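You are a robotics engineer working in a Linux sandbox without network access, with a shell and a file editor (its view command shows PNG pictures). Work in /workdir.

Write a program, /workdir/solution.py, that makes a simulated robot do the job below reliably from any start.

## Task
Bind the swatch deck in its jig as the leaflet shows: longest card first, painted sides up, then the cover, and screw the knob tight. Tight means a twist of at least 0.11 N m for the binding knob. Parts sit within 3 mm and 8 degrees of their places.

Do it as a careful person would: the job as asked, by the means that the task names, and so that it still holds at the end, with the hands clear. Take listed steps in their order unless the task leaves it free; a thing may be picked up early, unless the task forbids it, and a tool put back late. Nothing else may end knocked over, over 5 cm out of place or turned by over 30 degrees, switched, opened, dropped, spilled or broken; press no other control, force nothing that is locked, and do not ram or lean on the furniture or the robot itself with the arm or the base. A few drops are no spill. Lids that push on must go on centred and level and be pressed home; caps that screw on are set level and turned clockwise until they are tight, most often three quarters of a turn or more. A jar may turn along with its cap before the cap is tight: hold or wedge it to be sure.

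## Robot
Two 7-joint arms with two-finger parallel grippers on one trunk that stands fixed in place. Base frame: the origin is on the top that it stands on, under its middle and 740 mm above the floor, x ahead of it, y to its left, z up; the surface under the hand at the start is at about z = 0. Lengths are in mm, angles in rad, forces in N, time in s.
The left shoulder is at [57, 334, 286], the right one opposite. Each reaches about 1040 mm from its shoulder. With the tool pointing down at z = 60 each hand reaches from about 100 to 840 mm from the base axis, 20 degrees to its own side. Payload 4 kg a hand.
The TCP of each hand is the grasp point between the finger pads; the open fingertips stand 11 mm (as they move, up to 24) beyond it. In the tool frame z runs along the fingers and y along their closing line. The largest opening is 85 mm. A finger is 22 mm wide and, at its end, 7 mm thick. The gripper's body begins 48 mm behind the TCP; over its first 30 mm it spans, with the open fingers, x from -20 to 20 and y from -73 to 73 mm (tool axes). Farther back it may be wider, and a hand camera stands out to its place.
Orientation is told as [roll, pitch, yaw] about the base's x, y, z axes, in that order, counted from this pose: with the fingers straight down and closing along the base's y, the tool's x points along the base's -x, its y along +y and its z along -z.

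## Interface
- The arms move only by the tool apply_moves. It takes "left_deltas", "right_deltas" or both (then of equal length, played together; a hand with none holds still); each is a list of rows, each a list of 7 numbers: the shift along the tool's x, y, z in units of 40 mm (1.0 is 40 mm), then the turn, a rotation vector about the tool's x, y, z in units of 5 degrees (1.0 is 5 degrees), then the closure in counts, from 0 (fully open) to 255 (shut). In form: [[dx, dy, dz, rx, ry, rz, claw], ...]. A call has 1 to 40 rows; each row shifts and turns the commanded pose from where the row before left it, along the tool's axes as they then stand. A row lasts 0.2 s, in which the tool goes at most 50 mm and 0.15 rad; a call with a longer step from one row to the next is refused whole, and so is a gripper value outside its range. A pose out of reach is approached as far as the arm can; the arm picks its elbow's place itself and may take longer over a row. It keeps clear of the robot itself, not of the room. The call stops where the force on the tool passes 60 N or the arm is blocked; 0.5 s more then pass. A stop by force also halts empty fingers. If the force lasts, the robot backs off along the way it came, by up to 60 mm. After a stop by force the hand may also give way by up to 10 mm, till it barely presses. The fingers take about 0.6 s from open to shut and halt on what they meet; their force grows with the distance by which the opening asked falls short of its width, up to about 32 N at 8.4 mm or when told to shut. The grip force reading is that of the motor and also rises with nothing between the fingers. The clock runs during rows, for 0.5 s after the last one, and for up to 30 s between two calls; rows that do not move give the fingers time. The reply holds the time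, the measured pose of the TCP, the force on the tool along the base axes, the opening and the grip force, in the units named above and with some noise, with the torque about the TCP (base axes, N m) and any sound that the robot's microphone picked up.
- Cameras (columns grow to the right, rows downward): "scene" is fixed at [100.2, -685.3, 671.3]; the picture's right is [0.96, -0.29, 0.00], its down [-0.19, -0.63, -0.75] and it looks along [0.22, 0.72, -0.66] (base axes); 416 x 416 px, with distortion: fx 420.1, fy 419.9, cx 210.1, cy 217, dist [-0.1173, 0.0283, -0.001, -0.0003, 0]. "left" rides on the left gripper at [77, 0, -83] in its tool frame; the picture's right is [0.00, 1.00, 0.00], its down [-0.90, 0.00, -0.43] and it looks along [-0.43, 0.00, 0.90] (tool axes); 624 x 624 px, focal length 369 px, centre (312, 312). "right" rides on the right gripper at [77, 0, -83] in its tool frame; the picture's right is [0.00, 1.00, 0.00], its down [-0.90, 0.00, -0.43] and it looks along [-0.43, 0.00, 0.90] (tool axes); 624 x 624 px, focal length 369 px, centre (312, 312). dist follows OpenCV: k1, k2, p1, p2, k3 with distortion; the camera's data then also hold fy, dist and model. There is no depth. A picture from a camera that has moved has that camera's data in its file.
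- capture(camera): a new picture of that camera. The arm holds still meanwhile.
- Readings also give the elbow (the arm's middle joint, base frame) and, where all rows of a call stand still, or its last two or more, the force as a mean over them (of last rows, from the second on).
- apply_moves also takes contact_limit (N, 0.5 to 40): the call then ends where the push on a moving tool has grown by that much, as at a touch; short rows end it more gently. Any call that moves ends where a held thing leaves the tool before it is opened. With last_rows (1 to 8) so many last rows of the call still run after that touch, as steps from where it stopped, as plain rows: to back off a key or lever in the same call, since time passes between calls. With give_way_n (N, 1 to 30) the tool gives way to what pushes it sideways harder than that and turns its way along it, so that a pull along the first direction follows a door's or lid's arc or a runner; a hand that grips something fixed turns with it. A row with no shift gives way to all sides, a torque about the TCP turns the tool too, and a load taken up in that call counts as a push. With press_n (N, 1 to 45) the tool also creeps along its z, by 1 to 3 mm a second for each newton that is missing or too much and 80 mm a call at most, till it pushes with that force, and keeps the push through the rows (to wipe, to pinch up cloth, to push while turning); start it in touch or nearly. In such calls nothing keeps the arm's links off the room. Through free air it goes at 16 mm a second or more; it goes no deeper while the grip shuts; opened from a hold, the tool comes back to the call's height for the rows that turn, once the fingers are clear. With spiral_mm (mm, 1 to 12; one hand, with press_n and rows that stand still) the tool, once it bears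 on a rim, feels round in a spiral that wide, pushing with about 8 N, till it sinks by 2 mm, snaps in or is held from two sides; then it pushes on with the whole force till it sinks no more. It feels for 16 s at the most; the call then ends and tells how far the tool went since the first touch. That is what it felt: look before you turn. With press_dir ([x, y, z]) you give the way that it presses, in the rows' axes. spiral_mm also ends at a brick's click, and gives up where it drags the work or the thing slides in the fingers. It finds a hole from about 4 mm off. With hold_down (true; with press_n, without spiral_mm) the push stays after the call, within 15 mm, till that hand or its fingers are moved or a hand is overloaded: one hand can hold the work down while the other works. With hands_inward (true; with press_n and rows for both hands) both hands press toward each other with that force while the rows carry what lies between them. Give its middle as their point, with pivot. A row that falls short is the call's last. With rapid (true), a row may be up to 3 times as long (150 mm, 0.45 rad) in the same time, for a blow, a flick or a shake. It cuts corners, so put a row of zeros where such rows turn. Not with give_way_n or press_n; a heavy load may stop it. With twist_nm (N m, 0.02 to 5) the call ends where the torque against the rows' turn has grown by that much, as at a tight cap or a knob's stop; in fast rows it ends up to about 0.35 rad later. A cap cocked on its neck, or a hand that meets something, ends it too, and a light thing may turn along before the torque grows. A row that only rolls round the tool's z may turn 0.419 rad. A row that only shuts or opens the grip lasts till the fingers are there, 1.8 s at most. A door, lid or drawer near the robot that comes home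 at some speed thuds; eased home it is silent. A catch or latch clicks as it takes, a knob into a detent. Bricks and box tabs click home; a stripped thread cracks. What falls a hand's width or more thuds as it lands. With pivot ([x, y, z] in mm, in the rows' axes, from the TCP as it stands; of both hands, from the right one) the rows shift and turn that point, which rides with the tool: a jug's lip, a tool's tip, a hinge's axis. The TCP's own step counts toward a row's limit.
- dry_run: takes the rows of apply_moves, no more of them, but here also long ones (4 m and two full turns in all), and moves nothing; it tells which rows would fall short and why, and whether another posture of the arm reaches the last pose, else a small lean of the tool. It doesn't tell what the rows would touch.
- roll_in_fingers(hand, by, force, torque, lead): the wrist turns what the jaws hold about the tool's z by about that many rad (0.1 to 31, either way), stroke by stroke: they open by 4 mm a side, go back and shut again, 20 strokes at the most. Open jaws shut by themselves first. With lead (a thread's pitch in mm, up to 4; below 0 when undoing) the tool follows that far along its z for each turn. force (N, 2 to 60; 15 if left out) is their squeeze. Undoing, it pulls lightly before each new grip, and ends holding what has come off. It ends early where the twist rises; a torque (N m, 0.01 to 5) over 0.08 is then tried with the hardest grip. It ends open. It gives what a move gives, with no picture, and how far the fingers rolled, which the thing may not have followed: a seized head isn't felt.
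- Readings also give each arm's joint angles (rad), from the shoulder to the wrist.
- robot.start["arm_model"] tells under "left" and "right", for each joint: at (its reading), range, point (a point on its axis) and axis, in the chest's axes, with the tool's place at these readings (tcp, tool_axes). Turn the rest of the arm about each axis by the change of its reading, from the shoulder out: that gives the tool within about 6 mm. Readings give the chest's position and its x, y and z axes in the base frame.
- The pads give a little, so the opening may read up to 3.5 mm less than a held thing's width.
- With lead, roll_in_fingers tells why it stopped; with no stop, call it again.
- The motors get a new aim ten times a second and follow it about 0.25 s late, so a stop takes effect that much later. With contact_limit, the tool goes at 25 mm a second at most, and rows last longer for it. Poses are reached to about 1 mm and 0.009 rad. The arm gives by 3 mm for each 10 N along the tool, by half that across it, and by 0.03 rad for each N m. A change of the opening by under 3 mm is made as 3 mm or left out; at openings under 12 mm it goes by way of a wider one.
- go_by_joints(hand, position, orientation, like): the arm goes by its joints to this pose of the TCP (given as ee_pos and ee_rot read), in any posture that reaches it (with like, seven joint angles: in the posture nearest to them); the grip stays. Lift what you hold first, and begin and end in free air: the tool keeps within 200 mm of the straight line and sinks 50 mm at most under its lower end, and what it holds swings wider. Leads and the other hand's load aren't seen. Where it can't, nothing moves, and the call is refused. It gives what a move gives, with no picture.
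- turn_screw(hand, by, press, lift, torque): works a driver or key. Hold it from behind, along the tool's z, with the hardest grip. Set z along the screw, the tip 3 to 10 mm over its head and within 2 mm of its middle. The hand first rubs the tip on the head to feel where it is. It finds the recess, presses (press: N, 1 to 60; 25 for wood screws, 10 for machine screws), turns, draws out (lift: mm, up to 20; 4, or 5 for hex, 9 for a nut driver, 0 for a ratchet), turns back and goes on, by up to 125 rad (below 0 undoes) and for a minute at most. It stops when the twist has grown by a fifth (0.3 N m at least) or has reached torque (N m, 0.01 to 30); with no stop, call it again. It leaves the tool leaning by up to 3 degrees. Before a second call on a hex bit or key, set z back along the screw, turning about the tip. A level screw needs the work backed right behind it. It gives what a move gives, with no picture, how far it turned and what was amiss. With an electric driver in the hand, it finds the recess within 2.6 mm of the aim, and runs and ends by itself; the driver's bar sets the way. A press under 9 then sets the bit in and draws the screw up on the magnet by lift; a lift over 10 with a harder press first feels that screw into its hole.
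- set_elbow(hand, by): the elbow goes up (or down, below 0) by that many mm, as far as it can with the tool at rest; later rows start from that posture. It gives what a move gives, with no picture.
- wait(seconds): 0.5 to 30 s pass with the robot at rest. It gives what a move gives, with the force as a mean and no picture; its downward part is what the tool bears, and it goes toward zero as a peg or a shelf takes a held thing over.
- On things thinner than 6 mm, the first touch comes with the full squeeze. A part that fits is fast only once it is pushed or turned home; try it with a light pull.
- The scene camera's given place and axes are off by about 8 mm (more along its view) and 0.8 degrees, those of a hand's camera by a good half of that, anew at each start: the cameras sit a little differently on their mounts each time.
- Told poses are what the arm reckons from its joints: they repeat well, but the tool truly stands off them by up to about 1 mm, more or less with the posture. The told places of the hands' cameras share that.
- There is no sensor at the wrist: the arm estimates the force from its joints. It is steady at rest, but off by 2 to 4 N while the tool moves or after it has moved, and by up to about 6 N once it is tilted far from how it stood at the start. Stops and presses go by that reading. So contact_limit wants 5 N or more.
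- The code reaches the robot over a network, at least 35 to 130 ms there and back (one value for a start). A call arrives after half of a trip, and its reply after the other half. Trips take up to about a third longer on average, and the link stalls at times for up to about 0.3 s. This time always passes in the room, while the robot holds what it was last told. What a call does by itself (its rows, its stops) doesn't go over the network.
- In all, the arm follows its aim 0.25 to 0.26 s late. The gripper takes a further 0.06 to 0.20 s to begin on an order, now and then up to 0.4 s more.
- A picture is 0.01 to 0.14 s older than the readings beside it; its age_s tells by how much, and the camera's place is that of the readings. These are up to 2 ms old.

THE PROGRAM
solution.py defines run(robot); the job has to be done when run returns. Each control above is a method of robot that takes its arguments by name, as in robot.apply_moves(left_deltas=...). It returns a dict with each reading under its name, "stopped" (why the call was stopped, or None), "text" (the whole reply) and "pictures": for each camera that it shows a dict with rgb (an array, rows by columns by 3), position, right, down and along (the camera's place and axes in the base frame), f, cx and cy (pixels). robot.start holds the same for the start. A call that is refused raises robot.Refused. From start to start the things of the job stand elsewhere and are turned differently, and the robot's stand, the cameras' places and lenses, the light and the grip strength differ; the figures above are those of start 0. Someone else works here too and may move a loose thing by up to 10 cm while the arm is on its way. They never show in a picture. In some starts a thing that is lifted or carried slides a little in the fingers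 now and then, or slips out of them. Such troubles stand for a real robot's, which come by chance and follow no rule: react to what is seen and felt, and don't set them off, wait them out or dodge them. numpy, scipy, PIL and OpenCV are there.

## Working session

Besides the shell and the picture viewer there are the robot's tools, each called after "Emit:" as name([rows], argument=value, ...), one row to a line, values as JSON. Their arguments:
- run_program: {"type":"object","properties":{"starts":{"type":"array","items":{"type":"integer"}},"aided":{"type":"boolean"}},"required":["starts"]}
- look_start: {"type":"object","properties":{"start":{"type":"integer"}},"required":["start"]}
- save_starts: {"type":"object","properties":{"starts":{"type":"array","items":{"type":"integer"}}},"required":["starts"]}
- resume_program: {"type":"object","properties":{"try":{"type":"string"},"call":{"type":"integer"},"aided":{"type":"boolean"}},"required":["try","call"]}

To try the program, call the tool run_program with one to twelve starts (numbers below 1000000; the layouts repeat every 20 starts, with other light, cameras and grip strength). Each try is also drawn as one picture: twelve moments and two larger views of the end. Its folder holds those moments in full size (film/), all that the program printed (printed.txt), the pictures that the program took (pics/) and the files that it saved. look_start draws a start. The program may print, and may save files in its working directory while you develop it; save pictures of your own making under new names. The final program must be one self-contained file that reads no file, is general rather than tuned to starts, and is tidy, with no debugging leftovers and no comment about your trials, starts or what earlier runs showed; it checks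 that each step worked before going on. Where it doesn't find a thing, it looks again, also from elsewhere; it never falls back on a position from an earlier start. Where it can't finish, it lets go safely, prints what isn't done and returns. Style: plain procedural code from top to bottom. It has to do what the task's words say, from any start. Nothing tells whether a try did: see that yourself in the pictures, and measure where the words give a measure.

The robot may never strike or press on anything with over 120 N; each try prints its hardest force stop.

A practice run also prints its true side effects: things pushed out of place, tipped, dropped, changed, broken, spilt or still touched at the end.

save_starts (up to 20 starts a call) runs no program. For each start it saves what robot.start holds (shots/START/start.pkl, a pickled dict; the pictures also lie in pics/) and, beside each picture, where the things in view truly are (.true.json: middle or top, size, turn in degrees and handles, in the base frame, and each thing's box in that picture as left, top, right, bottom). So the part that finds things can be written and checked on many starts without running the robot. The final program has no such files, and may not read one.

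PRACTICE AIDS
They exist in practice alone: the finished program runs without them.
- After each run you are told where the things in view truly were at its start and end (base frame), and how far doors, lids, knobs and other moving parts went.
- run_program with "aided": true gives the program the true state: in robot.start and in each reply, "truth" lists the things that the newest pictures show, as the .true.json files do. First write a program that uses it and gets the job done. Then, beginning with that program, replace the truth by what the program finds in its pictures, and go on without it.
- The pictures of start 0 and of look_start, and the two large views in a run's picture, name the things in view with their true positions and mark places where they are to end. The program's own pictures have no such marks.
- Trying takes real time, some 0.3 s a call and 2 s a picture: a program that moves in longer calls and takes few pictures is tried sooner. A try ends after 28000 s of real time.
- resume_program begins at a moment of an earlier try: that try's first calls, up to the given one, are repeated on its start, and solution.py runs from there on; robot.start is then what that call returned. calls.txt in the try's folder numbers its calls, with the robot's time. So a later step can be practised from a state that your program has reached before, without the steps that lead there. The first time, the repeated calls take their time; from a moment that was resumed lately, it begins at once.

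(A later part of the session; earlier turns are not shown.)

View /workdir/all_scene.png

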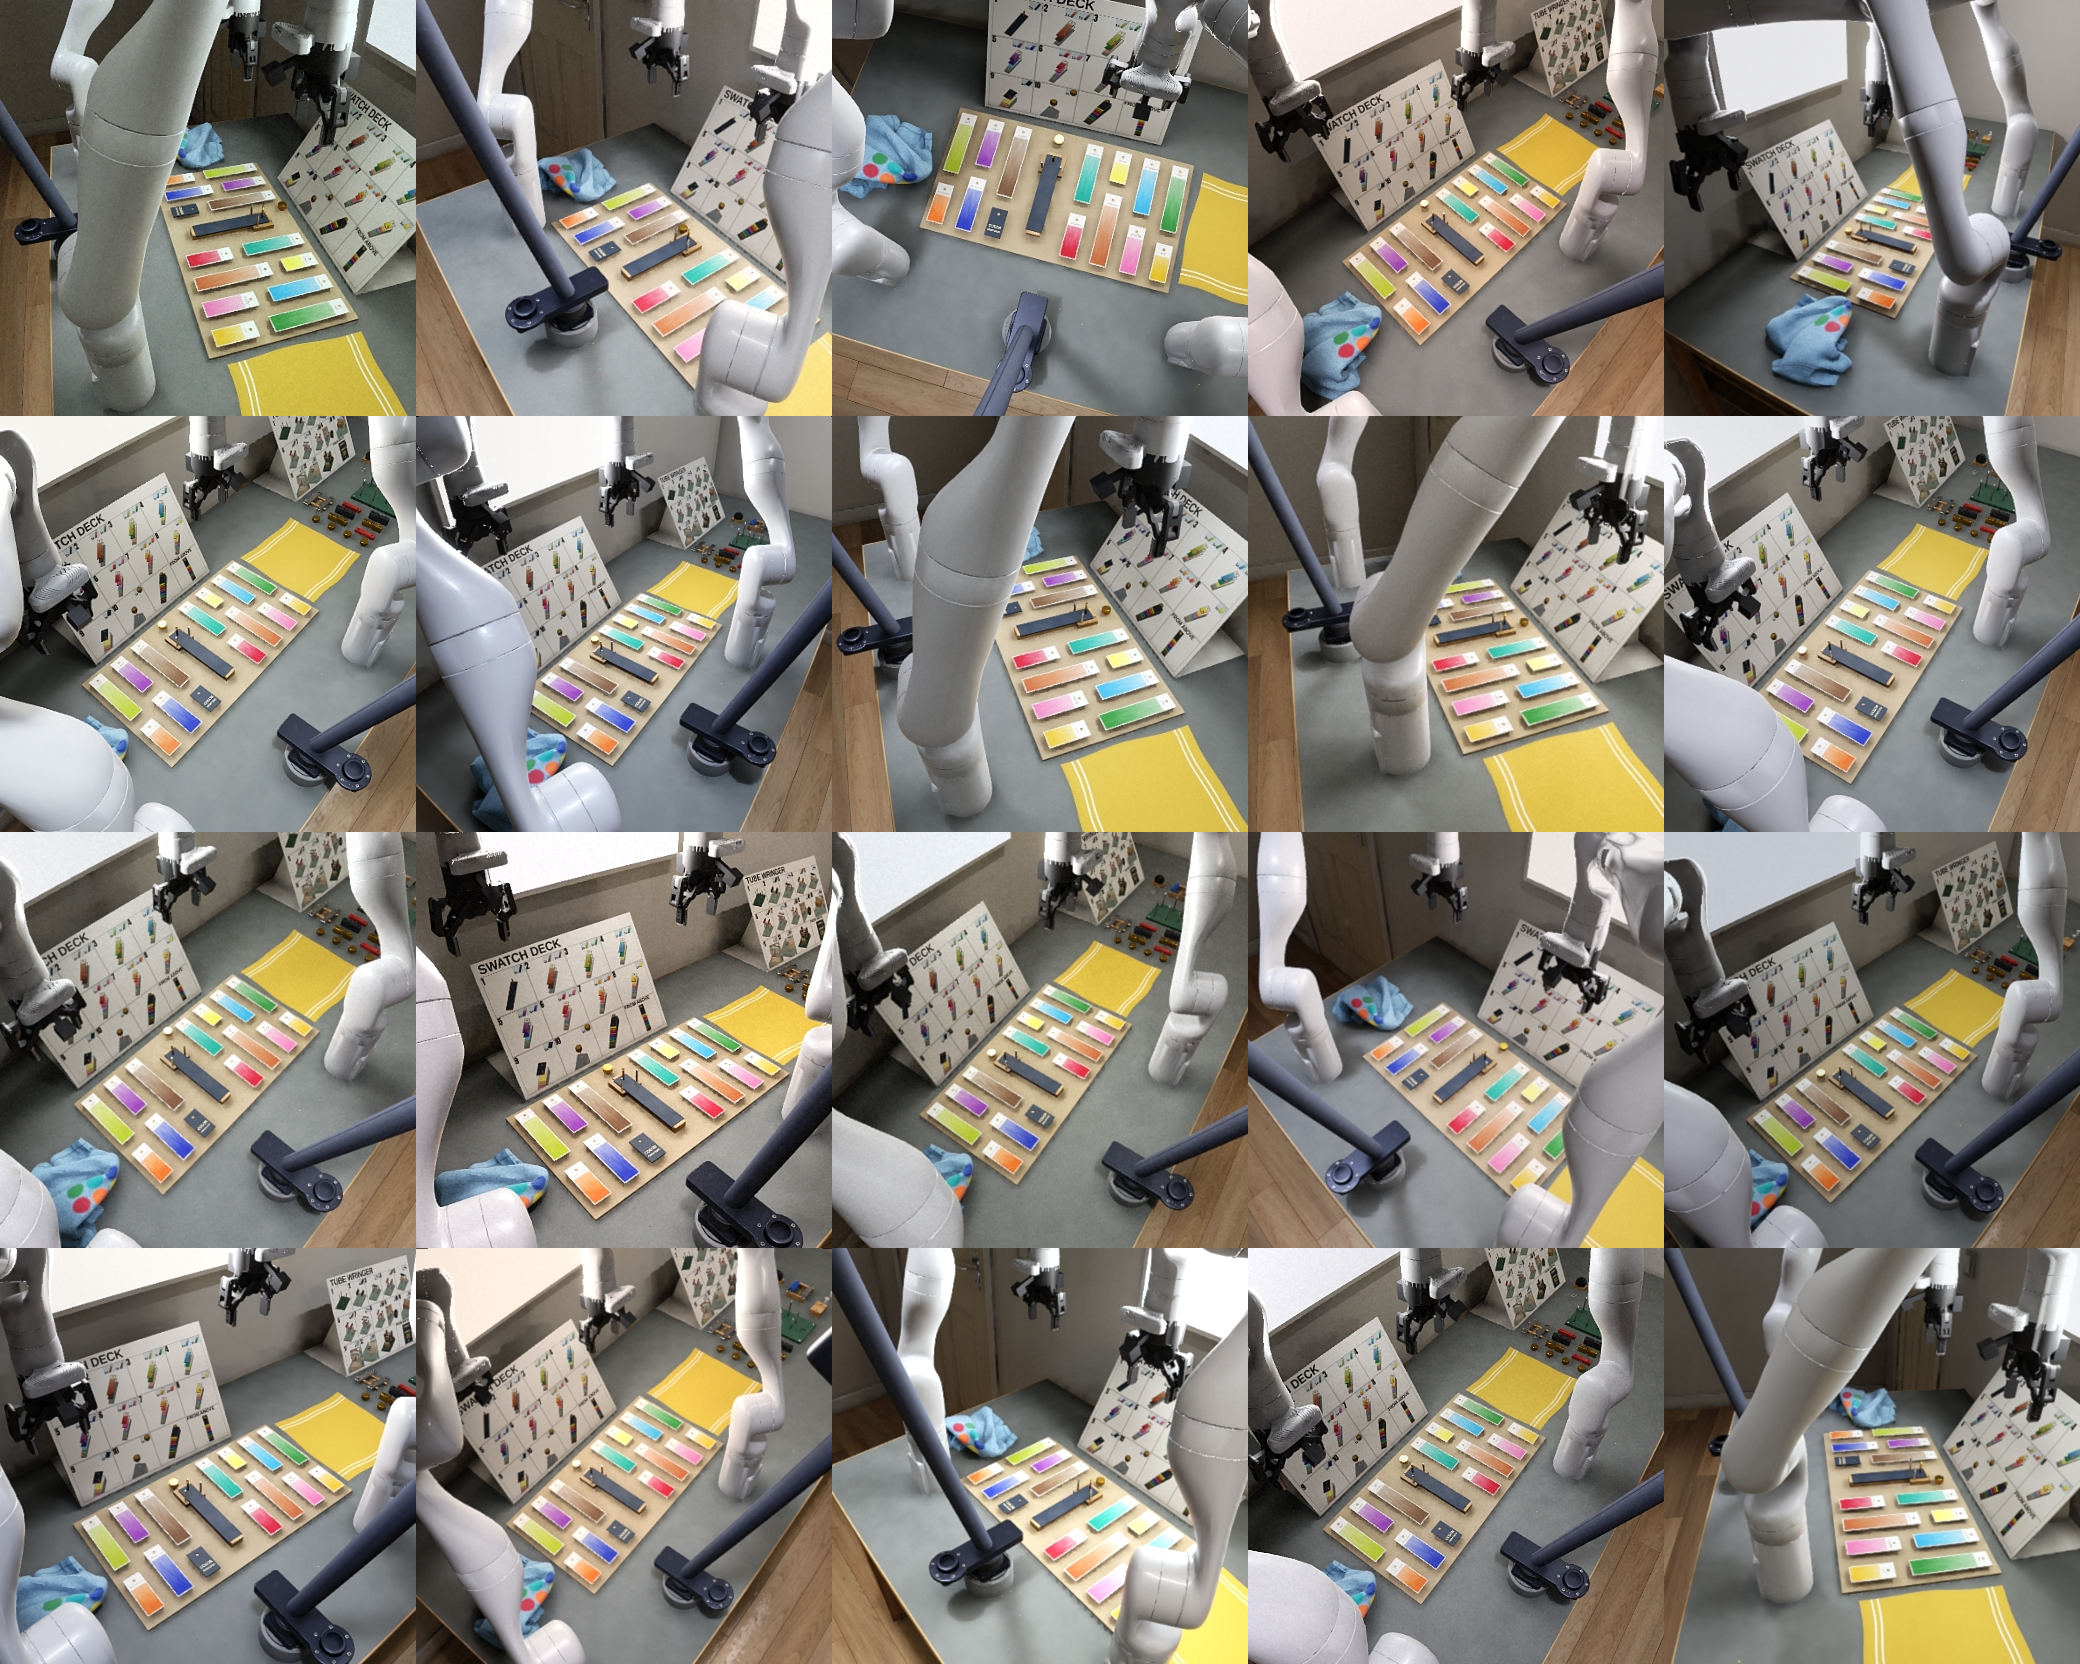

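View /workdir/all_right.png

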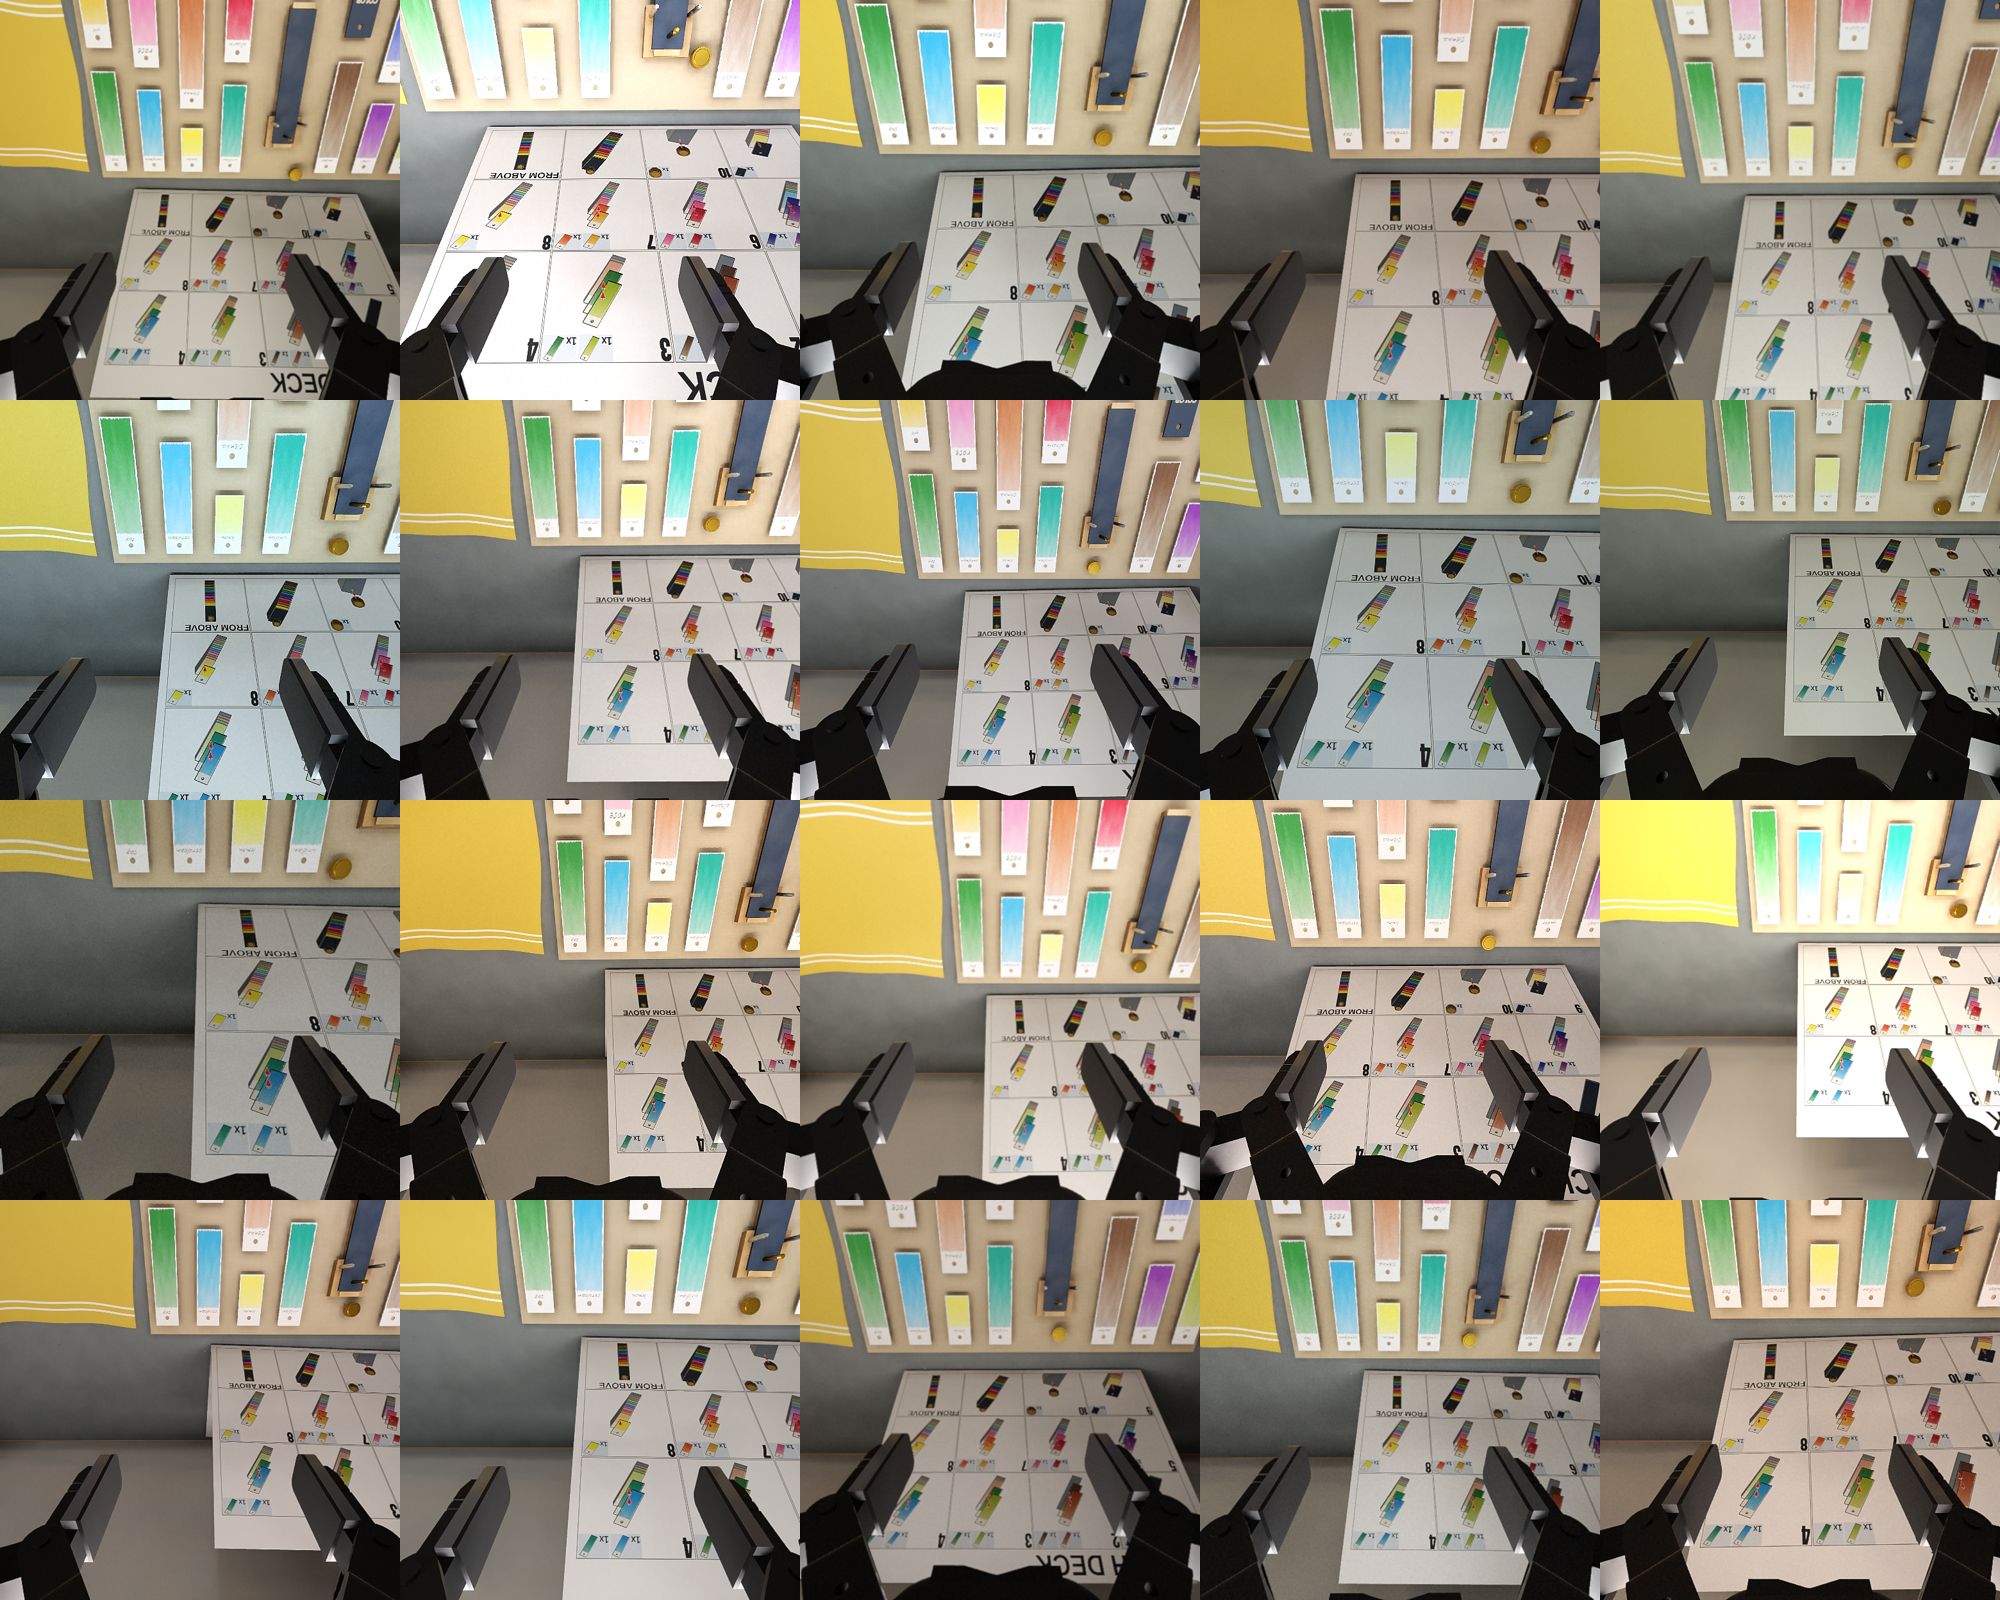

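```bash
cd /workdir; cat > lib0.py <<'E'
import numpy as np, json, pickle
from scipy.spatial.transform import Rotation as Rot
R0=np.diag([-1.,1,-1])
S={}
def ori(yaw=0,pitch=0,roll=0): return Rot.from_euler('xyz',[roll,pitch,yaw]).as_matrix()@R0
def pose(h):
    r=S['r']; return np.array(r[h+'_ee_pos'],float), Rot.from_euler('xyz',r[h+'_ee_rot']).as_matrix()@R0
def init(robot):
    S['robot']=robot; S['r']=robot.start; S['claw']={'left':0,'right':0}
def rows_to(p,R,p1,R1,claw,step=40,astep=0.13):
    rv=Rot.from_matrix(R.T@R1).as_rotvec()
    n=int(max(1,np.ceil(np.linalg.norm(p1-p)/step),np.ceil(np.linalg.norm(rv)/astep)))
    rows=[]
    for i in range(n):
        Ri=R@Rot.from_rotvec(rv*i/n).as_matrix()
        rows.append([*(Ri.T@(p1-p)/n/40),*(np.degrees(rv)/n/5),claw])
    return [[float(v) for v in r] for r in rows]
def show(h,tag=''):
    r=S['r']; print(tag,'t',r['time'],r[h+'_ee_pos'],r[h+'_ee_rot'],'F',r[h+'_wrist_force'],'T',r[h+'_torque'],'w',r[h+'_gripper_width'],r[h+'_grasp_force'],r['stopped'],list(r.get('pictures',{})))
def move(h,p1,R1=None,claw=None,step=40,**kw):
    p,R=pose(h)
    if R1 is None: R1=R
    if claw is not None: S['claw'][h]=claw
    rows=rows_to(p,R,np.array(p1,float),R1,S['claw'][h],step)
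    S['r']=S['robot'].apply_moves(**{h+'_deltas':rows},**kw); show(h,'move %s'%np.round(p1,1))
    return S['r']
def grip(h,claw,n=1):
    S['claw'][h]=claw
    S['r']=S['robot'].apply_moves(**{h+'_deltas':[[0,0,0,0,0,0,claw]]*n}); show(h,'grip %d'%claw)
def cap(c):
    r=S['robot'].capture(camera=c); return r
def truth(r):
    return {t['name']:t for t in r['truth']} if isinstance(r['truth'],list) else {t['name']:t for t in r['truth']['things']}
E
cat lib0.py > solution.py; cat >> solution.py <<'E'
def run(robot):
    init(robot)
    print(type(robot.start['truth']), robot.start['truth'])
    h='right'
    # start 2: jig post near (375,43)
    move('left',[400,413,300])
    move(h,[330,-20,300],ori()); r=cap(h); print(r['text']); print(r.keys()); print(r['truth'])
    move(h,[380,43,150],ori()); r=cap(h); print(r['truth'])
    move(h,[380,43,90],ori()); r=cap(h)
    move(h,[330,43,90],ori()); r=cap(h)
    move(h,[375,43,120],ori(np.pi/2)); r=cap(h)
    move(h,[375,33,100],ori(np.pi/2,0,0)@Rot.from_rotvec([0,-0.7,0]).as_matrix()); r=cap(h)
    move(h,[300,-100,120],ori(np.pi/2)); 
    move(h,[300,-120,70],ori(np.pi/2,0,0)@Rot.from_rotvec([0,-0.7,0]).as_matrix()); r=cap(h)
    move(h,[300,-100,200],ori()); 
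    move(h,[380,27,260],ori()@Rot.from_rotvec([0,-0.6,0]).as_matrix()); r=cap(h)
    move(h,[300,-100,200],ori()); 
    for c in (50,100,120,140,150,160,180,200,255,0): grip(h,c)
    print(S['r']['text'])
E
python3 - <<'E'
import pickle,numpy as np
from scipy.spatial.transform import Rotation as Rot
R0=np.diag([-1.,1,-1])
for s in range(20):
    st=pickle.load(open(f'/workdir/shots/{s}/start.pkl','rb'))
    o=[]
    for h in ('left','right'):
        R=Rot.from_euler('xyz',st[h+'_ee_rot']).as_matrix()@R0; p=np.array(st[h+'_ee_pos']); c=st['pictures'][h]
        o+= [np.round(R.T@(c['position']-p),1), np.round(R.T@c['along'],3), c['f'],c['cx'],c['cy']]
    print(s,*o)
E
```

```text
0 [ 77.    0.4 -82.7] [-0.431 -0.002  0.902] 368.6 312.0 312.0 [ 76.1  -0.7 -82.7] [-0.431 -0.     0.902] 368.6 312.0 312.0
1 [ 77.6   0.3 -83. ] [-0.429  0.001  0.903] 368.6 312.0 312.0 [ 76.3  -0.8 -82.6] [-0.43   0.001  0.903] 368.6 312.0 312.0
2 [ 77.4   0.3 -82.7] [-0.43   0.001  0.903] 368.6 312.0 312.0 [ 76.1  -0.8 -82.6] [-0.429  0.001  0.903] 368.6 312.0 312.0
3 [ 76.7   0.6 -83.2] [-0.431  0.001  0.902] 368.6 312.0 312.0 [ 77.7  -0.4 -82.7] [-0.433  0.002  0.902] 368.6 312.0 312.0
4 [ 76.6   0.3 -82.6] [-0.429 -0.002  0.903] 368.6 312.0 312.0 [ 77.4  -0.6 -82.8] [-0.428 -0.002  0.904] 368.6 312.0 312.0
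5 [ 76.9  -0.3 -82.6] [-0.429 -0.003  0.903] 368.6 312.0 312.0 [ 76.2   0.2 -82.4] [-0.429 -0.001  0.903] 368.6 312.0 312.0
6 [ 77.2  -0.2 -83.1] [-0.43  -0.     0.903] 368.6 312.0 312.0 [ 75.9   0.4 -82.8] [-0.43   0.     0.903] 368.6 312.0 312.0
7 [ 76.5  -0.1 -82.9] [-0.431 -0.     0.902] 368.6 312.0 312.0 [ 77.5  -0.2 -82.8] [-0.43  -0.001  0.903] 368.6 312.0 312.0
8 [ 77.    0.3 -83.2] [-0.429 -0.001  0.904] 368.6 312.0 312.0 [ 77.6  -0.5 -83. ] [-0.428 -0.     0.904] 368.6 312.0 312.0
9 [ 77.1  -0.2 -82.9] [-0.429  0.     0.903] 368.6 312.0 312.0 [ 76.    0.2 -82.7] [-0.43   0.001  0.903] 368.6 312.0 312.0
10 [ 76.5   0.  -82.8] [-0.43  -0.     0.903] 368.6 312.0 312.0 [ 77.8  -0.2 -82.5] [-0.431 -0.001  0.903] 368.6 312.0 312.0
11 [ 76.6   0.  -82.9] [-0.432 -0.     0.902] 368.6 312.0 312.0 [ 77.2  -0.6 -82.8] [-0.432  0.     0.902] 368.6 312.0 312.0
12 [ 76.9  -0.1 -82.7] [-0.43   0.     0.903] 368.6 312.0 312.0 [ 76.2   0.9 -83. ] [-0.429  0.     0.903] 368.6 312.0 312.0
13 [ 76.9   0.3 -82.8] [-0.431  0.     0.902] 368.6 312.0 312.0 [ 76.2  -0.4 -82.8] [-0.431 -0.001  0.902] 368.6 312.0 312.0
14 [ 76.7   0.2 -82.9] [-0.429 -0.001  0.903] 368.6 312.0 312.0 [ 77.2  -0.9 -82.8] [-0.429  0.     0.903] 368.6 312.0 312.0
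15 [ 76.5   0.2 -82.8] [-0.431 -0.001  0.902] 368.6 312.0 312.0 [ 77.4  -0.4 -82.9] [-0.429 -0.001  0.903] 368.6 312.0 312.0
16 [ 76.5   0.2 -83. ] [-0.429 -0.     0.903] 368.6 312.0 312.0 [ 77.7  -0.1 -82.7] [-0.429  0.002  0.903] 368.6 312.0 312.0
17 [ 76.5   0.1 -83. ] [-0.431 -0.     0.902] 368.6 312.0 312.0 [ 77.2   0.1 -82.9] [-0.432 -0.     0.902] 368.6 312.0 312.0
18 [ 77.3  -0.  -82.9] [-0.432  0.001  0.902] 368.6 312.0 312.0 [ 76.    0.2 -83. ] [-0.431  0.001  0.902] 368.6 312.0 312.0
19 [ 76.4  -0.1 -83. ] [-0.429 -0.002  0.903] 368.6 312.0 312.0 [ 77.8   0.5 -82.7] [-0.429 -0.001  0.903] 368.6 312.0 312.0
```

Emit:
run_program(starts=[2], aided=true)

```text
start 2: the program ran to its end; ended at 33 s after 30 calls; force stops 0; side effects: none; picture: runs/003_start2/film.png
truly, at the start (base frame, mm): umber swatch card middle [354.0, 127.0, 15.0], turned -90.0 degrees; sienna swatch card middle [254.0, -107.0, 15.0], turned -90.0 degrees; sap swatch card middle [362.0, -239.0, 15.0], turned -90.0 degrees; leaf swatch card middle [366.0, 259.0, 15.0], turned -90.0 degrees; viridian swatch card middle [370.0, -41.0, 15.0], turned -90.0 degrees; cerulean swatch card middle [374.0, -173.0, 15.0], turned -90.0 degrees; ultramarine swatch card middle [234.0, 193.0, 15.0], turned -90.0 degrees; violet swatch card middle [382.0, 193.0, 15.0], turned -90.0 degrees; rose swatch card middle [226.0, -173.0, 15.0], turned -90.0 degrees; alizarin swatch card middle [222.0, -41.0, 15.0], turned -90.0 degrees; burnt orange swatch card middle [218.0, 259.0, 15.0], turned -90.0 degrees; gold swatch card middle [214.0, -239.0, 15.0], turned -90.0 degrees; lemon swatch card middle [402.0, -107.0, 15.0], turned -90.0 degrees; deck cover middle [207.0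, 127.0, 16.0], turned -90.0 degrees; binding knob middle [429.0, 43.0, 15.0], turned 90.0 degrees; swatch leaflet middle [574.0, 27.0, 133.0], turned -88.0 degrees
truly, at the end (base frame, mm): umber swatch card middle [354.0, 127.0, 15.0], turned -90.0 degrees; sienna swatch card middle [254.0, -107.0, 15.0], turned -90.0 degrees; sap swatch card middle [362.0, -239.0, 15.0], turned -90.0 degrees; leaf swatch card middle [366.0, 259.0, 15.0], turned -90.0 degrees; viridian swatch card middle [370.0, -41.0, 15.0], turned -90.0 degrees; cerulean swatch card middle [374.0, -173.0, 15.0], turned -90.0 degrees; ultramarine swatch card middle [234.0, 193.0, 15.0], turned -90.0 degrees; violet swatch card middle [382.0, 193.0, 15.0], turned -90.0 degrees; rose swatch card middle [226.0, -173.0, 15.0], turned -90.0 degrees; alizarin swatch card middle [222.0, -41.0, 15.0], turned -90.0 degrees; burnt orange swatch card middle [218.0, 259.0, 15.0], turned -90.0 degrees; gold swatch card middle [214.0, -239.0, 15.0], turned -90.0 degrees; lemon swatch card middle [402.0, -107.0, 15.0], turned -90.0 degrees; deck cover middle [207.0, 127.0, 16.0], turned -90.0 degrees; binding knob middle [429.0, 43.0, 15.0], turned 90.0 degrees; swatch board middle [305.0, 10.0, 26.0], turned -90.0 degrees
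2, 0.11] w 85.1 0.0 None []
move [ 300 -100  200] t 17.9 [301.6, -117.5, 83.4] [0.079, -0.63, 1.37] F [1.1, 3.3, -2.0] T [-0.33, 0.05, 0.19] w 85.1 0.1 None []
move [380  27 260] t 18.8 [307.5, -111.1, 92.2] [0.079, -0.626, 1.309] F [1.4, 2.5, -3.4] T [-0.13, 0.13, 0.17] w 85.1 0.0 None []
move [ 300 -100  200] t 22.0 [300.4, -99.6, 200.7] [0.0, 0.004, -0.005] F [-0.8, 3.0, -3.7] T [-0.43, -0.12, 0.16] w 85.1 0.0 None []
grip 50 t 23.0 [300.5, -99.5, 200.6] [0.002, 0.004, -0.005] F [-0.9, 3.2, -3.5] T [-0.45, -0.14, 0.16] w 68.0 0.1 None []
grip 100 t 24.2 [300.5, -99.5, 200.6] [0.002, 0.004, -0.005] F [-0.9, 3.1, -3.5] T [-0.45, -0.14, 0.16] w 52.1 0.0 None []
grip 120 t 25.2 [300.5, -99.5, 200.6] [0.002, 0.004, -0.005] F [-0.9, 3.1, -3.6] T [-0.44, -0.14, 0.17] w 45.2 0.1 None []
grip 140 t 26.2 [300.5, -99.5, 200.5] [0.002, 0.004, -0.005] F [-1.0, 3.1, -3.5] T [-0.44, -0.15, 0.17] w 38.0 0.0 None []
grip 150 t 27.0 [300.5, -99.5, 200.5] [0.002, 0.004, -0.005] F [-0.9, 3.1, -3.6] T [-0.44, -0.15, 0.17] w 35.1 0.1 None []
grip 160 t 28.4 [300.5, -99.5, 200.5] [0.002, 0.004, -0.005] F [-1.0, 3.1, -3.5] T [-0.44, -0.15, 0.17] w 31.9 0.1 None []
grip 180 t 29.6 [300.6, -99.5, 200.4] [0.002, 0.004, -0.005] F [-1.0, 3.1, -3.5] T [-0.44, -0.15, 0.17] w 25.3 0.0 None []
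grip 200 t 30.6 [300.6, -99.5, 200.4] [0.002, 0.004, -0.005] F [-0.9, 3.1, -3.6] T [-0.44, -0.14, 0.17] w 18.1 0.0 None []
grip 255 t 31.6 [300.6, -99.4, 200.4] [0.002, 0.004, -0.005] F [-1.0, 3.0, -3.6] T [-0.44, -0.14, 0.17] w 0.0 31.2 None []
grip 0 t 33.0 [300.6, -99.4, 200.3] [0.002, 0.004, -0.005] F [-1.0, 3.0, -3.5] T [-0.43, -0.15, 0.17] w 84.7 0.0 None []
time: 33.0
left_ee_pos: [400.4, 413.1, 299.1]
left_ee_rot: [-0.003, -0.003, 0.007]
left_wrist_force: [0.4, -0.3, -1.2]
left_mean force: [0.37, -0.32, -1.19]
left_torque: [0.16, -0.06, -0.01]
left_gripper_width: 85.1
left_grasp_force: 0.0
left_joint angles: [0.667, 0.169, 1.079, 1.784, -0.161, 1.279, -2.697]
left_elbow: [125.0, 290.0, 700.1]
right_ee_pos: [300.6, -99.4, 200.3]
right_ee_rot: [0.002, 0.004, -0.005]
right_wrist_force: [-1.0, 3.0, -3.5]
right_mean force: [-0.95, 3.06, -3.51]
right_torque: [-0.43, -0.15, 0.17]
right_gripper_width: 84.7
right_grasp_force: 0.0
right_joint angles: [-0.209, 0.654, -1.478, 1.99, 0.707, 1.187, 1.581]
right_elbow: [303.2, -393.0, 624.0]
right joints allow a turn about the tool's z of: [5.411, -2.094]
chest position: [-0.2, -0.1, 285.7]
chest axes: [[1.0, 0.0, 0.0], [0.0, 1.0, 0.0], [0.0, 0.0, 1.0]]
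```

```bash
cd /workdir/runs/003_start2; ls . pics film; cut -c1-900 printed.txt | head -70; cat calls.txt | cut -c1-200
```

```text
.:
calls.txt
film
film.png
pics
printed.txt
solution.py

film:
00_0s.png
01_5s.png
02_5s.png
03_11s.png
04_17s.png
05_17s.png
06_22s.png
07_22s.png
08_27s.png
09_33s.png
10_33s.png
11_33s.png

pics:
000_left.json
000_left.png
000_right.json
000_right.png
000_scene.json
000_scene.png
003_right.json
003_right.png
006_right.json
006_right.png
008_right.json
008_right.png
010_right.json
010_right.png
013_right.json
013_right.png
015_right.json
015_right.png
019_right.json
019_right.png
022_right.json
022_right.png
<class 'list'> [{'name': 'umber swatch card', 'centre': [354.0, 127.0, 15.0], 'size': [36.0, 170.0, 2.0], 'yaw': -90.0, 'tilt': 0, 'foot_top_z': [14.0, 16.0]}, {'name': 'sienna swatch card', 'centre': [254.0, -107.0, 15.0], 'size': [36.0, 162.0, 2.0], 'yaw': -90.0, 'tilt': 0, 'foot_top_z': [14.0, 16.0]}, {'name': 'sap swatch card', 'centre': [362.0, -239.0, 15.0], 'size': [36.0, 154.0, 2.0], 'yaw': -90.0, 'tilt': 0, 'foot_top_z': [14.0, 16.0]}, {'name': 'leaf swatch card', 'centre': [366.0, 259.0, 15.0], 'size': [36.0, 146.0, 2.0], 'yaw': -90.0, 'tilt': 0, 'foot_top_z': [14.0, 16.0]}, {'name': 'viridian swatch card', 'centre': [370.0, -41.0, 15.0], 'size': [36.0, 138.0, 2.0], 'yaw': -90.0, 'tilt': 0, 'foot_top_z': [14.0, 16.0]}, {'name': 'cerulean swatch card', 'centre': [374.0, -173.0, 15.0], 'size': [36.0, 130.0, 2.0], 'yaw': -90.0, 'tilt': 0, 'foot_top_z': [14.0, 16.0]}, {'name': 'ult
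move [400 413 300] t 1.6 [400.2, 413.1, 299.1] [-0.005, -0.006, 0.005] F [0.6, 0.4, -1.1] T [0.09, -0.01, 0.0] w 85.1 0.0 None []
move [330 -20 300] t 3.1 [329.6, -20.3, 300.4] [-0.002, 0.0, 0.003] F [1.3, 3.7, -0.6] T [-0.33, 0.21, 0.17] w 85.1 0.0 None []
taken
dict_keys(['stopped', 'text', 'taken', 'truth', 'pictures'])
[{'name': 'umber swatch card', 'centre': [354.0, 127.0, 15.0], 'size': [36.0, 170.0, 2.0], 'yaw': -90.0, 'tilt': 0, 'foot_top_z': [14.0, 16.0]}, {'name': 'sienna swatch card', 'centre': [254.0, -107.0, 15.0], 'size': [36.0, 162.0, 2.0], 'yaw': -90.0, 'tilt': 0, 'foot_top_z': [14.0, 16.0]}, {'name': 'sap swatch card', 'centre': [362.0, -239.0, 15.0], 'size': [36.0, 154.0, 2.0], 'yaw': -90.0, 'tilt': 0, 'foot_top_z': [14.0, 16.0]}, {'name': 'leaf swatch card', 'centre': [366.0, 259.0, 15.0], 'size': [36.0, 146.0, 2.0], 'yaw': -90.0, 'tilt': 0, 'foot_top_z': [14.0, 16.0]}, {'name': 'viridian swatch card', 'centre': [370.0, -41.0, 15.0], 'size': [36.0, 138.0, 2.0], 'yaw': -90.0, 'tilt': 0, 'foot_top_z': [14.0, 16.0]}, {'name': 'cerulean swatch card', 'centre': [374.0, -173.0, 15.0], 'size': [36.0, 130.0, 2.0], 'yaw': -90.0, 'tilt': 0, 'foot_top_z': [14.0, 16.0]}, {'name': 'ultramarine swatch
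move [380  43 150] t 5.2 [380.8, 43.6, 149.7] [0.004, 0.0, -0.005] F [-1.3, 3.1, -2.5] T [-0.47, -0.18, 0.22] w 85.1 0.0 None []
[{'name': 'umber swatch card', 'centre': [354.0, 127.0, 15.0], 'size': [36.0, 170.0, 2.0], 'yaw': -90.0, 'tilt': 0, 'foot_top_z': [14.0, 16.0]}, {'name': 'sienna swatch card', 'centre': [254.0, -107.0, 15.0], 'size': [36.0, 162.0, 2.0], 'yaw': -90.0, 'tilt': 0, 'foot_top_z': [14.0, 16.0]}, {'name': 'sap swatch card', 'centre': [362.0, -239.0, 15.0], 'size': [36.0, 154.0, 2.0], 'yaw': -90.0, 'tilt': 0, 'foot_top_z': [14.0, 16.0]}, {'name': 'leaf swatch card', 'centre': [366.0, 259.0, 15.0], 'size': [36.0, 146.0, 2.0], 'yaw': -90.0, 'tilt': 0, 'foot_top_z': [14.0, 16.0]}, {'name': 'viridian swatch card', 'centre': [370.0, -41.0, 15.0], 'size': [36.0, 138.0, 2.0], 'yaw': -90.0, 'tilt': 0, 'foot_top_z': [14.0, 16.0]}, {'name': 'cerulean swatch card', 'centre': [374.0, -173.0, 15.0], 'size': [36.0, 130.0, 2.0], 'yaw': -90.0, 'tilt': 0, 'foot_top_z': [14.0, 16.0]}, {'name': 'ultramarine swatch
move [380  43  90] t 6.4 [380.0, 43.4, 89.9] [-0.001, -0.004, 0.002] F [0.5, 2.9, -0.1] T [-0.51, 0.2, 0.08] w 85.1 0.0 None []
move [330  43  90] t 7.5 [329.6, 41.8, 90.2] [-0.006, 0.002, 0.002] F [-0.6, 3.1, -1.0] T [-0.42, 0.03, 0.12] w 85.1 0.0 None []
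move [375  43 120] t 11.0 [376.0, 43.0, 120.2] [-0.002, -0.007, 1.566] F [-0.9, 2.7, -1.5] T [-0.39, -0.11, 0.12] w 85.1 0.0 None []
move [375  33 100] t 12.9 [374.2, 32.8, 100.4] [0.007, -0.698, 1.567] F [1.5, 5.5, 0.4] T [-0.66, 0.0, 0.35] w 85.1 0.1 None []
move [ 300 -100  120] t 14.9 [300.2, -100.1, 119.8] [-0.005, -0.002, 1.569] F [-0.1, 2.1, -1.5] T [-0.35, 0.29, 0.0] w 85.1 0.0 None []
move [ 300 -120   70] t 16.7 [299.0, -119.6, 69.9] [0.002, -0.703, 1.576] F [0.7, 3.0, -0.6] T [-0.3, 0.02, 0.11] w 85.1 0.0 None []
move [ 300 -100  200] t 17.9 [301.6, -117.5, 83.4] [0.079, -0.63, 1.37] F [1.1, 3.3, -2.0] T [-0.33, 0.05, 0.19] w 85.1 0.1 None []
move [380  27 260] t 18.8 [307.5, -111.1, 92.2] [0.079, -0.626, 1.309] F [1.4, 2.5, -3.4] T [-0.13, 0.13, 0.17] w 85.1 0.0 None []
move [ 300 -100  200] t 22.0 [300.4, -99.6, 200.7] [0.0, 0.004, -0.005] F [-0.8, 3.0, -3.7] T [-0.43, -0.12, 0.16] w 85.1 0.0 None []
grip 50 t 23.0 [300.5, -99.5, 200.6] [0.002, 0.004, -0.005] F [-0.9, 3.2, -3.5] T [-0.45, -0.14, 0.16] w 68.0 0.1 None []
grip 100 t 24.2 [300.5, -99.5, 200.6] [0.002, 0.004, -0.005] F [-0.9, 3.1, -3.5] T [-0.45, -0.14, 0.16] w 52.1 0.0 None []
grip 120 t 25.2 [300.5, -99.5, 200.6] [0.002, 0.004, -0.005] F [-0.9, 3.1, -3.6] T [-0.44, -0.14, 0.17] w 45.2 0.1 None []
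grip 140 t 26.2 [300.5, -99.5, 200.5] [0.002, 0.004, -0.005] F [-1.0, 3.1, -3.5] T [-0.44, -0.15, 0.17] w 38.0 0.0 None []
grip 150 t 27.0 [300.5, -99.5, 200.5] [0.002, 0.004, -0.005] F [-0.9, 3.1, -3.6] T [-0.44, -0.15, 0.17] w 35.1 0.1 None []
grip 160 t 28.4 [300.5, -99.5, 200.5] [0.002, 0.004, -0.005] F [-1.0, 3.1, -3.5] T [-0.44, -0.15, 0.17] w 31.9 0.1 None []
grip 180 t 29.6 [300.6, -99.5, 200.4] [0.002, 0.004, -0.005] F [-1.0, 3.1, -3.5] T [-0.44, -0.15, 0.17] w 25.3 0.0 None []
grip 200 t 30.6 [300.6, -99.5, 200.4] [0.002, 0.004, -0.005] F [-0.9, 3.1, -3.6] T [-0.44, -0.14, 0.17] w 18.1 0.0 None []
grip 255 t 31.6 [300.6, -99.4, 200.4] [0.002, 0.004, -0.005] F [-1.0, 3.0, -3.6] T [-0.44, -0.14, 0.17] w 0.0 31.2 None []
grip 0 t 33.0 [300.6, -99.4, 200.3] [0.002, 0.004, -0.005] F [-1.0, 3.0, -3.5] T [-0.43, -0.15, 0.17] w 84.7 0.0 None []
time: 33.0
left_ee_pos: [400.4, 413.1, 299.1]
left_ee_rot: [-0.003, -0.003, 0.007]
left_wrist_force: [0.4, -0.3, -1.2]
left_mean force: [0.37, -0.32, -1.19]
left_torque: [0.16, -0.06, -0.01]
left_gripper_width: 85.1
left_grasp_force: 0.0
left_joint angles: [0.667, 0.169, 1.079, 1.784, -0.161, 1.279, -2.697]
left_elbow: [125.0, 290.0, 700.1]
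right_ee_pos: [300.6, -99.4, 200.3]
right_ee_rot: [0.002, 0.004, -0.005]
right_wrist_force: [-1.0, 3.0, -3.5]
right_mean force: [-0.95, 3.06, -3.51]
right_torque: [-0.43, -0.15, 0.17]
right_gripper_width: 84.7
right_grasp_force: 0.0
right_joint angles: [-0.209, 0.654, -1.478, 1.99, 0.707, 1.187, 1.581]
right_elbow: [303.2, -393.0, 624.0]
right joints allow a turn about the tool's z of: [5.411, -2.094]
chest position: [-0.2, -0.1, 285.7]
chest axes: [[1.0, 0.0, 0.0], [0.0, 1.0, 0.0], [0.0, 0.0, 1.0]]
1 1.6 s apply_moves
2 3.1 s apply_moves
3 3.4 s capture
4 5.2 s apply_moves
5 5.3 s capture
6 6.4 s apply_moves
7 6.5 s capture
8 7.5 s apply_moves
9 7.6 s capture
10 11.0 s apply_moves
11 11.1 s capture
12 12.9 s apply_moves
13 13.0 s capture
14 14.9 s apply_moves
15 16.7 s apply_moves
16 16.8 s capture
17 17.9 s apply_moves
18 18.8 s apply_moves
19 18.9 s capture
20 22.0 s apply_moves
21 23.0 s apply_moves
22 24.2 s apply_moves
23 25.2 s apply_moves
24 26.2 s apply_moves
25 27.0 s apply_moves
26 28.4 s apply_moves
27 29.6 s apply_moves
28 30.6 s apply_moves
29 31.6 s apply_moves
30 33.0 s apply_moves
```

View /workdir/runs/003_start2/film.png

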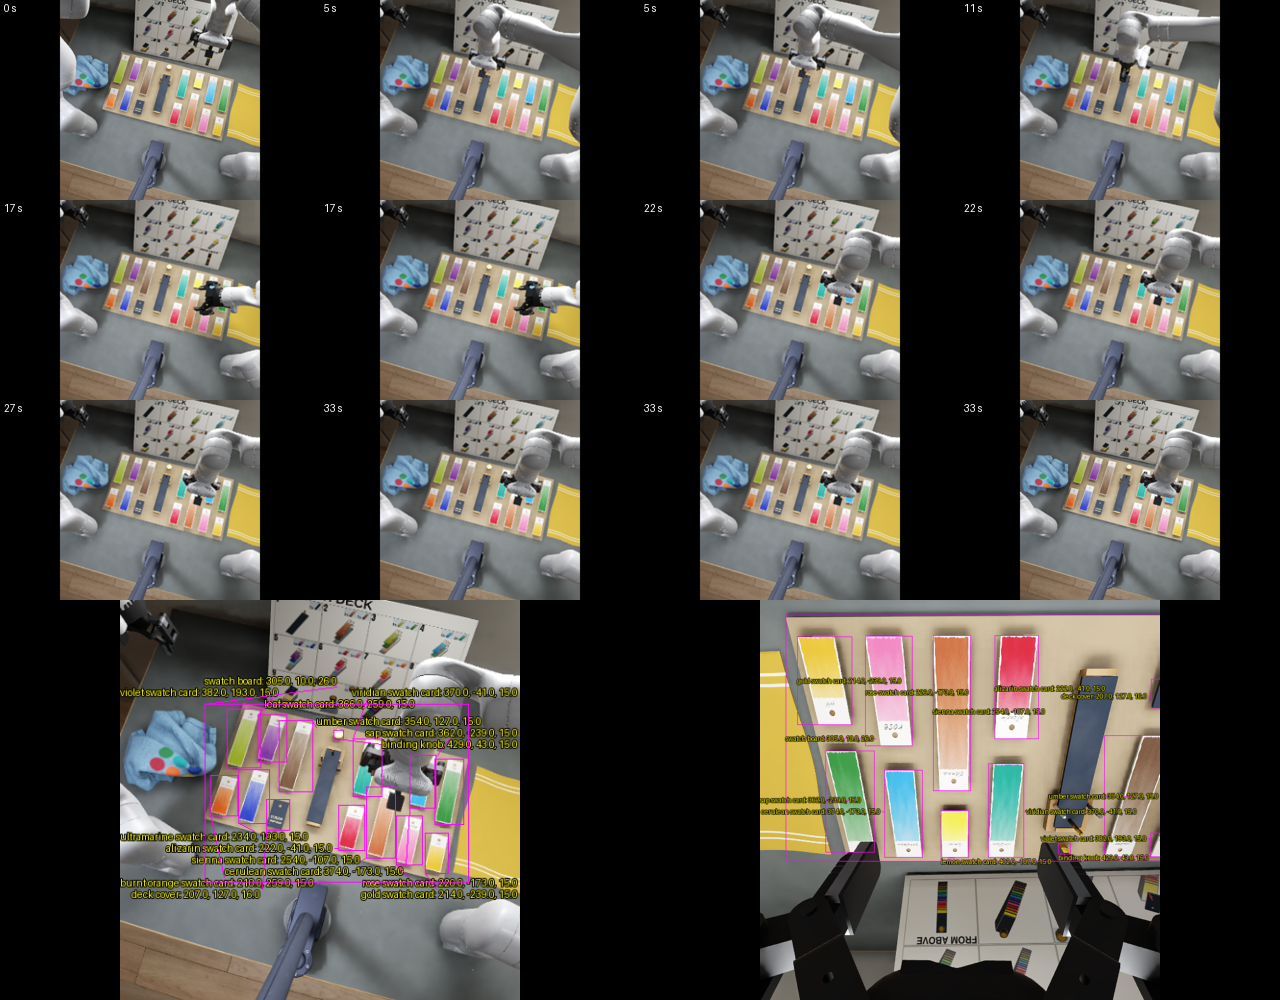

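```bash
cd /workdir; cat > mont.py <<'E'
import sys
from PIL import Image
out=sys.argv[1]; cols=int(sys.argv[2]); fs=sys.argv[3:]
ims=[Image.open(f).convert('RGB') for f in fs]
w=max(i.width for i in ims); h=max(i.height for i in ims)
im=Image.new('RGB',(w*cols,h*((len(ims)+cols-1)//cols)))
for k,i in enumerate(ims): im.paste(i,((k%cols)*w,(k//cols)*h))
im.save(out)
E
ls runs/003_start2/pics; P=runs/003_start2/pics; python3 mont.py m.png 3 $P/003_right.png $P/006_right.png $P/008_right.png $P/010_right.png $P/013_right.png $P/015_right.png; python3 mont.py m2.png 2 $P/019_right.png $P/022_right.png
```

```text
000_left.json
000_left.png
000_right.json
000_right.png
000_scene.json
000_scene.png
003_right.json
003_right.png
006_right.json
006_right.png
008_right.json
008_right.png
010_right.json
010_right.png
013_right.json
013_right.png
015_right.json
015_right.png
019_right.json
019_right.png
022_right.json
022_right.png
```

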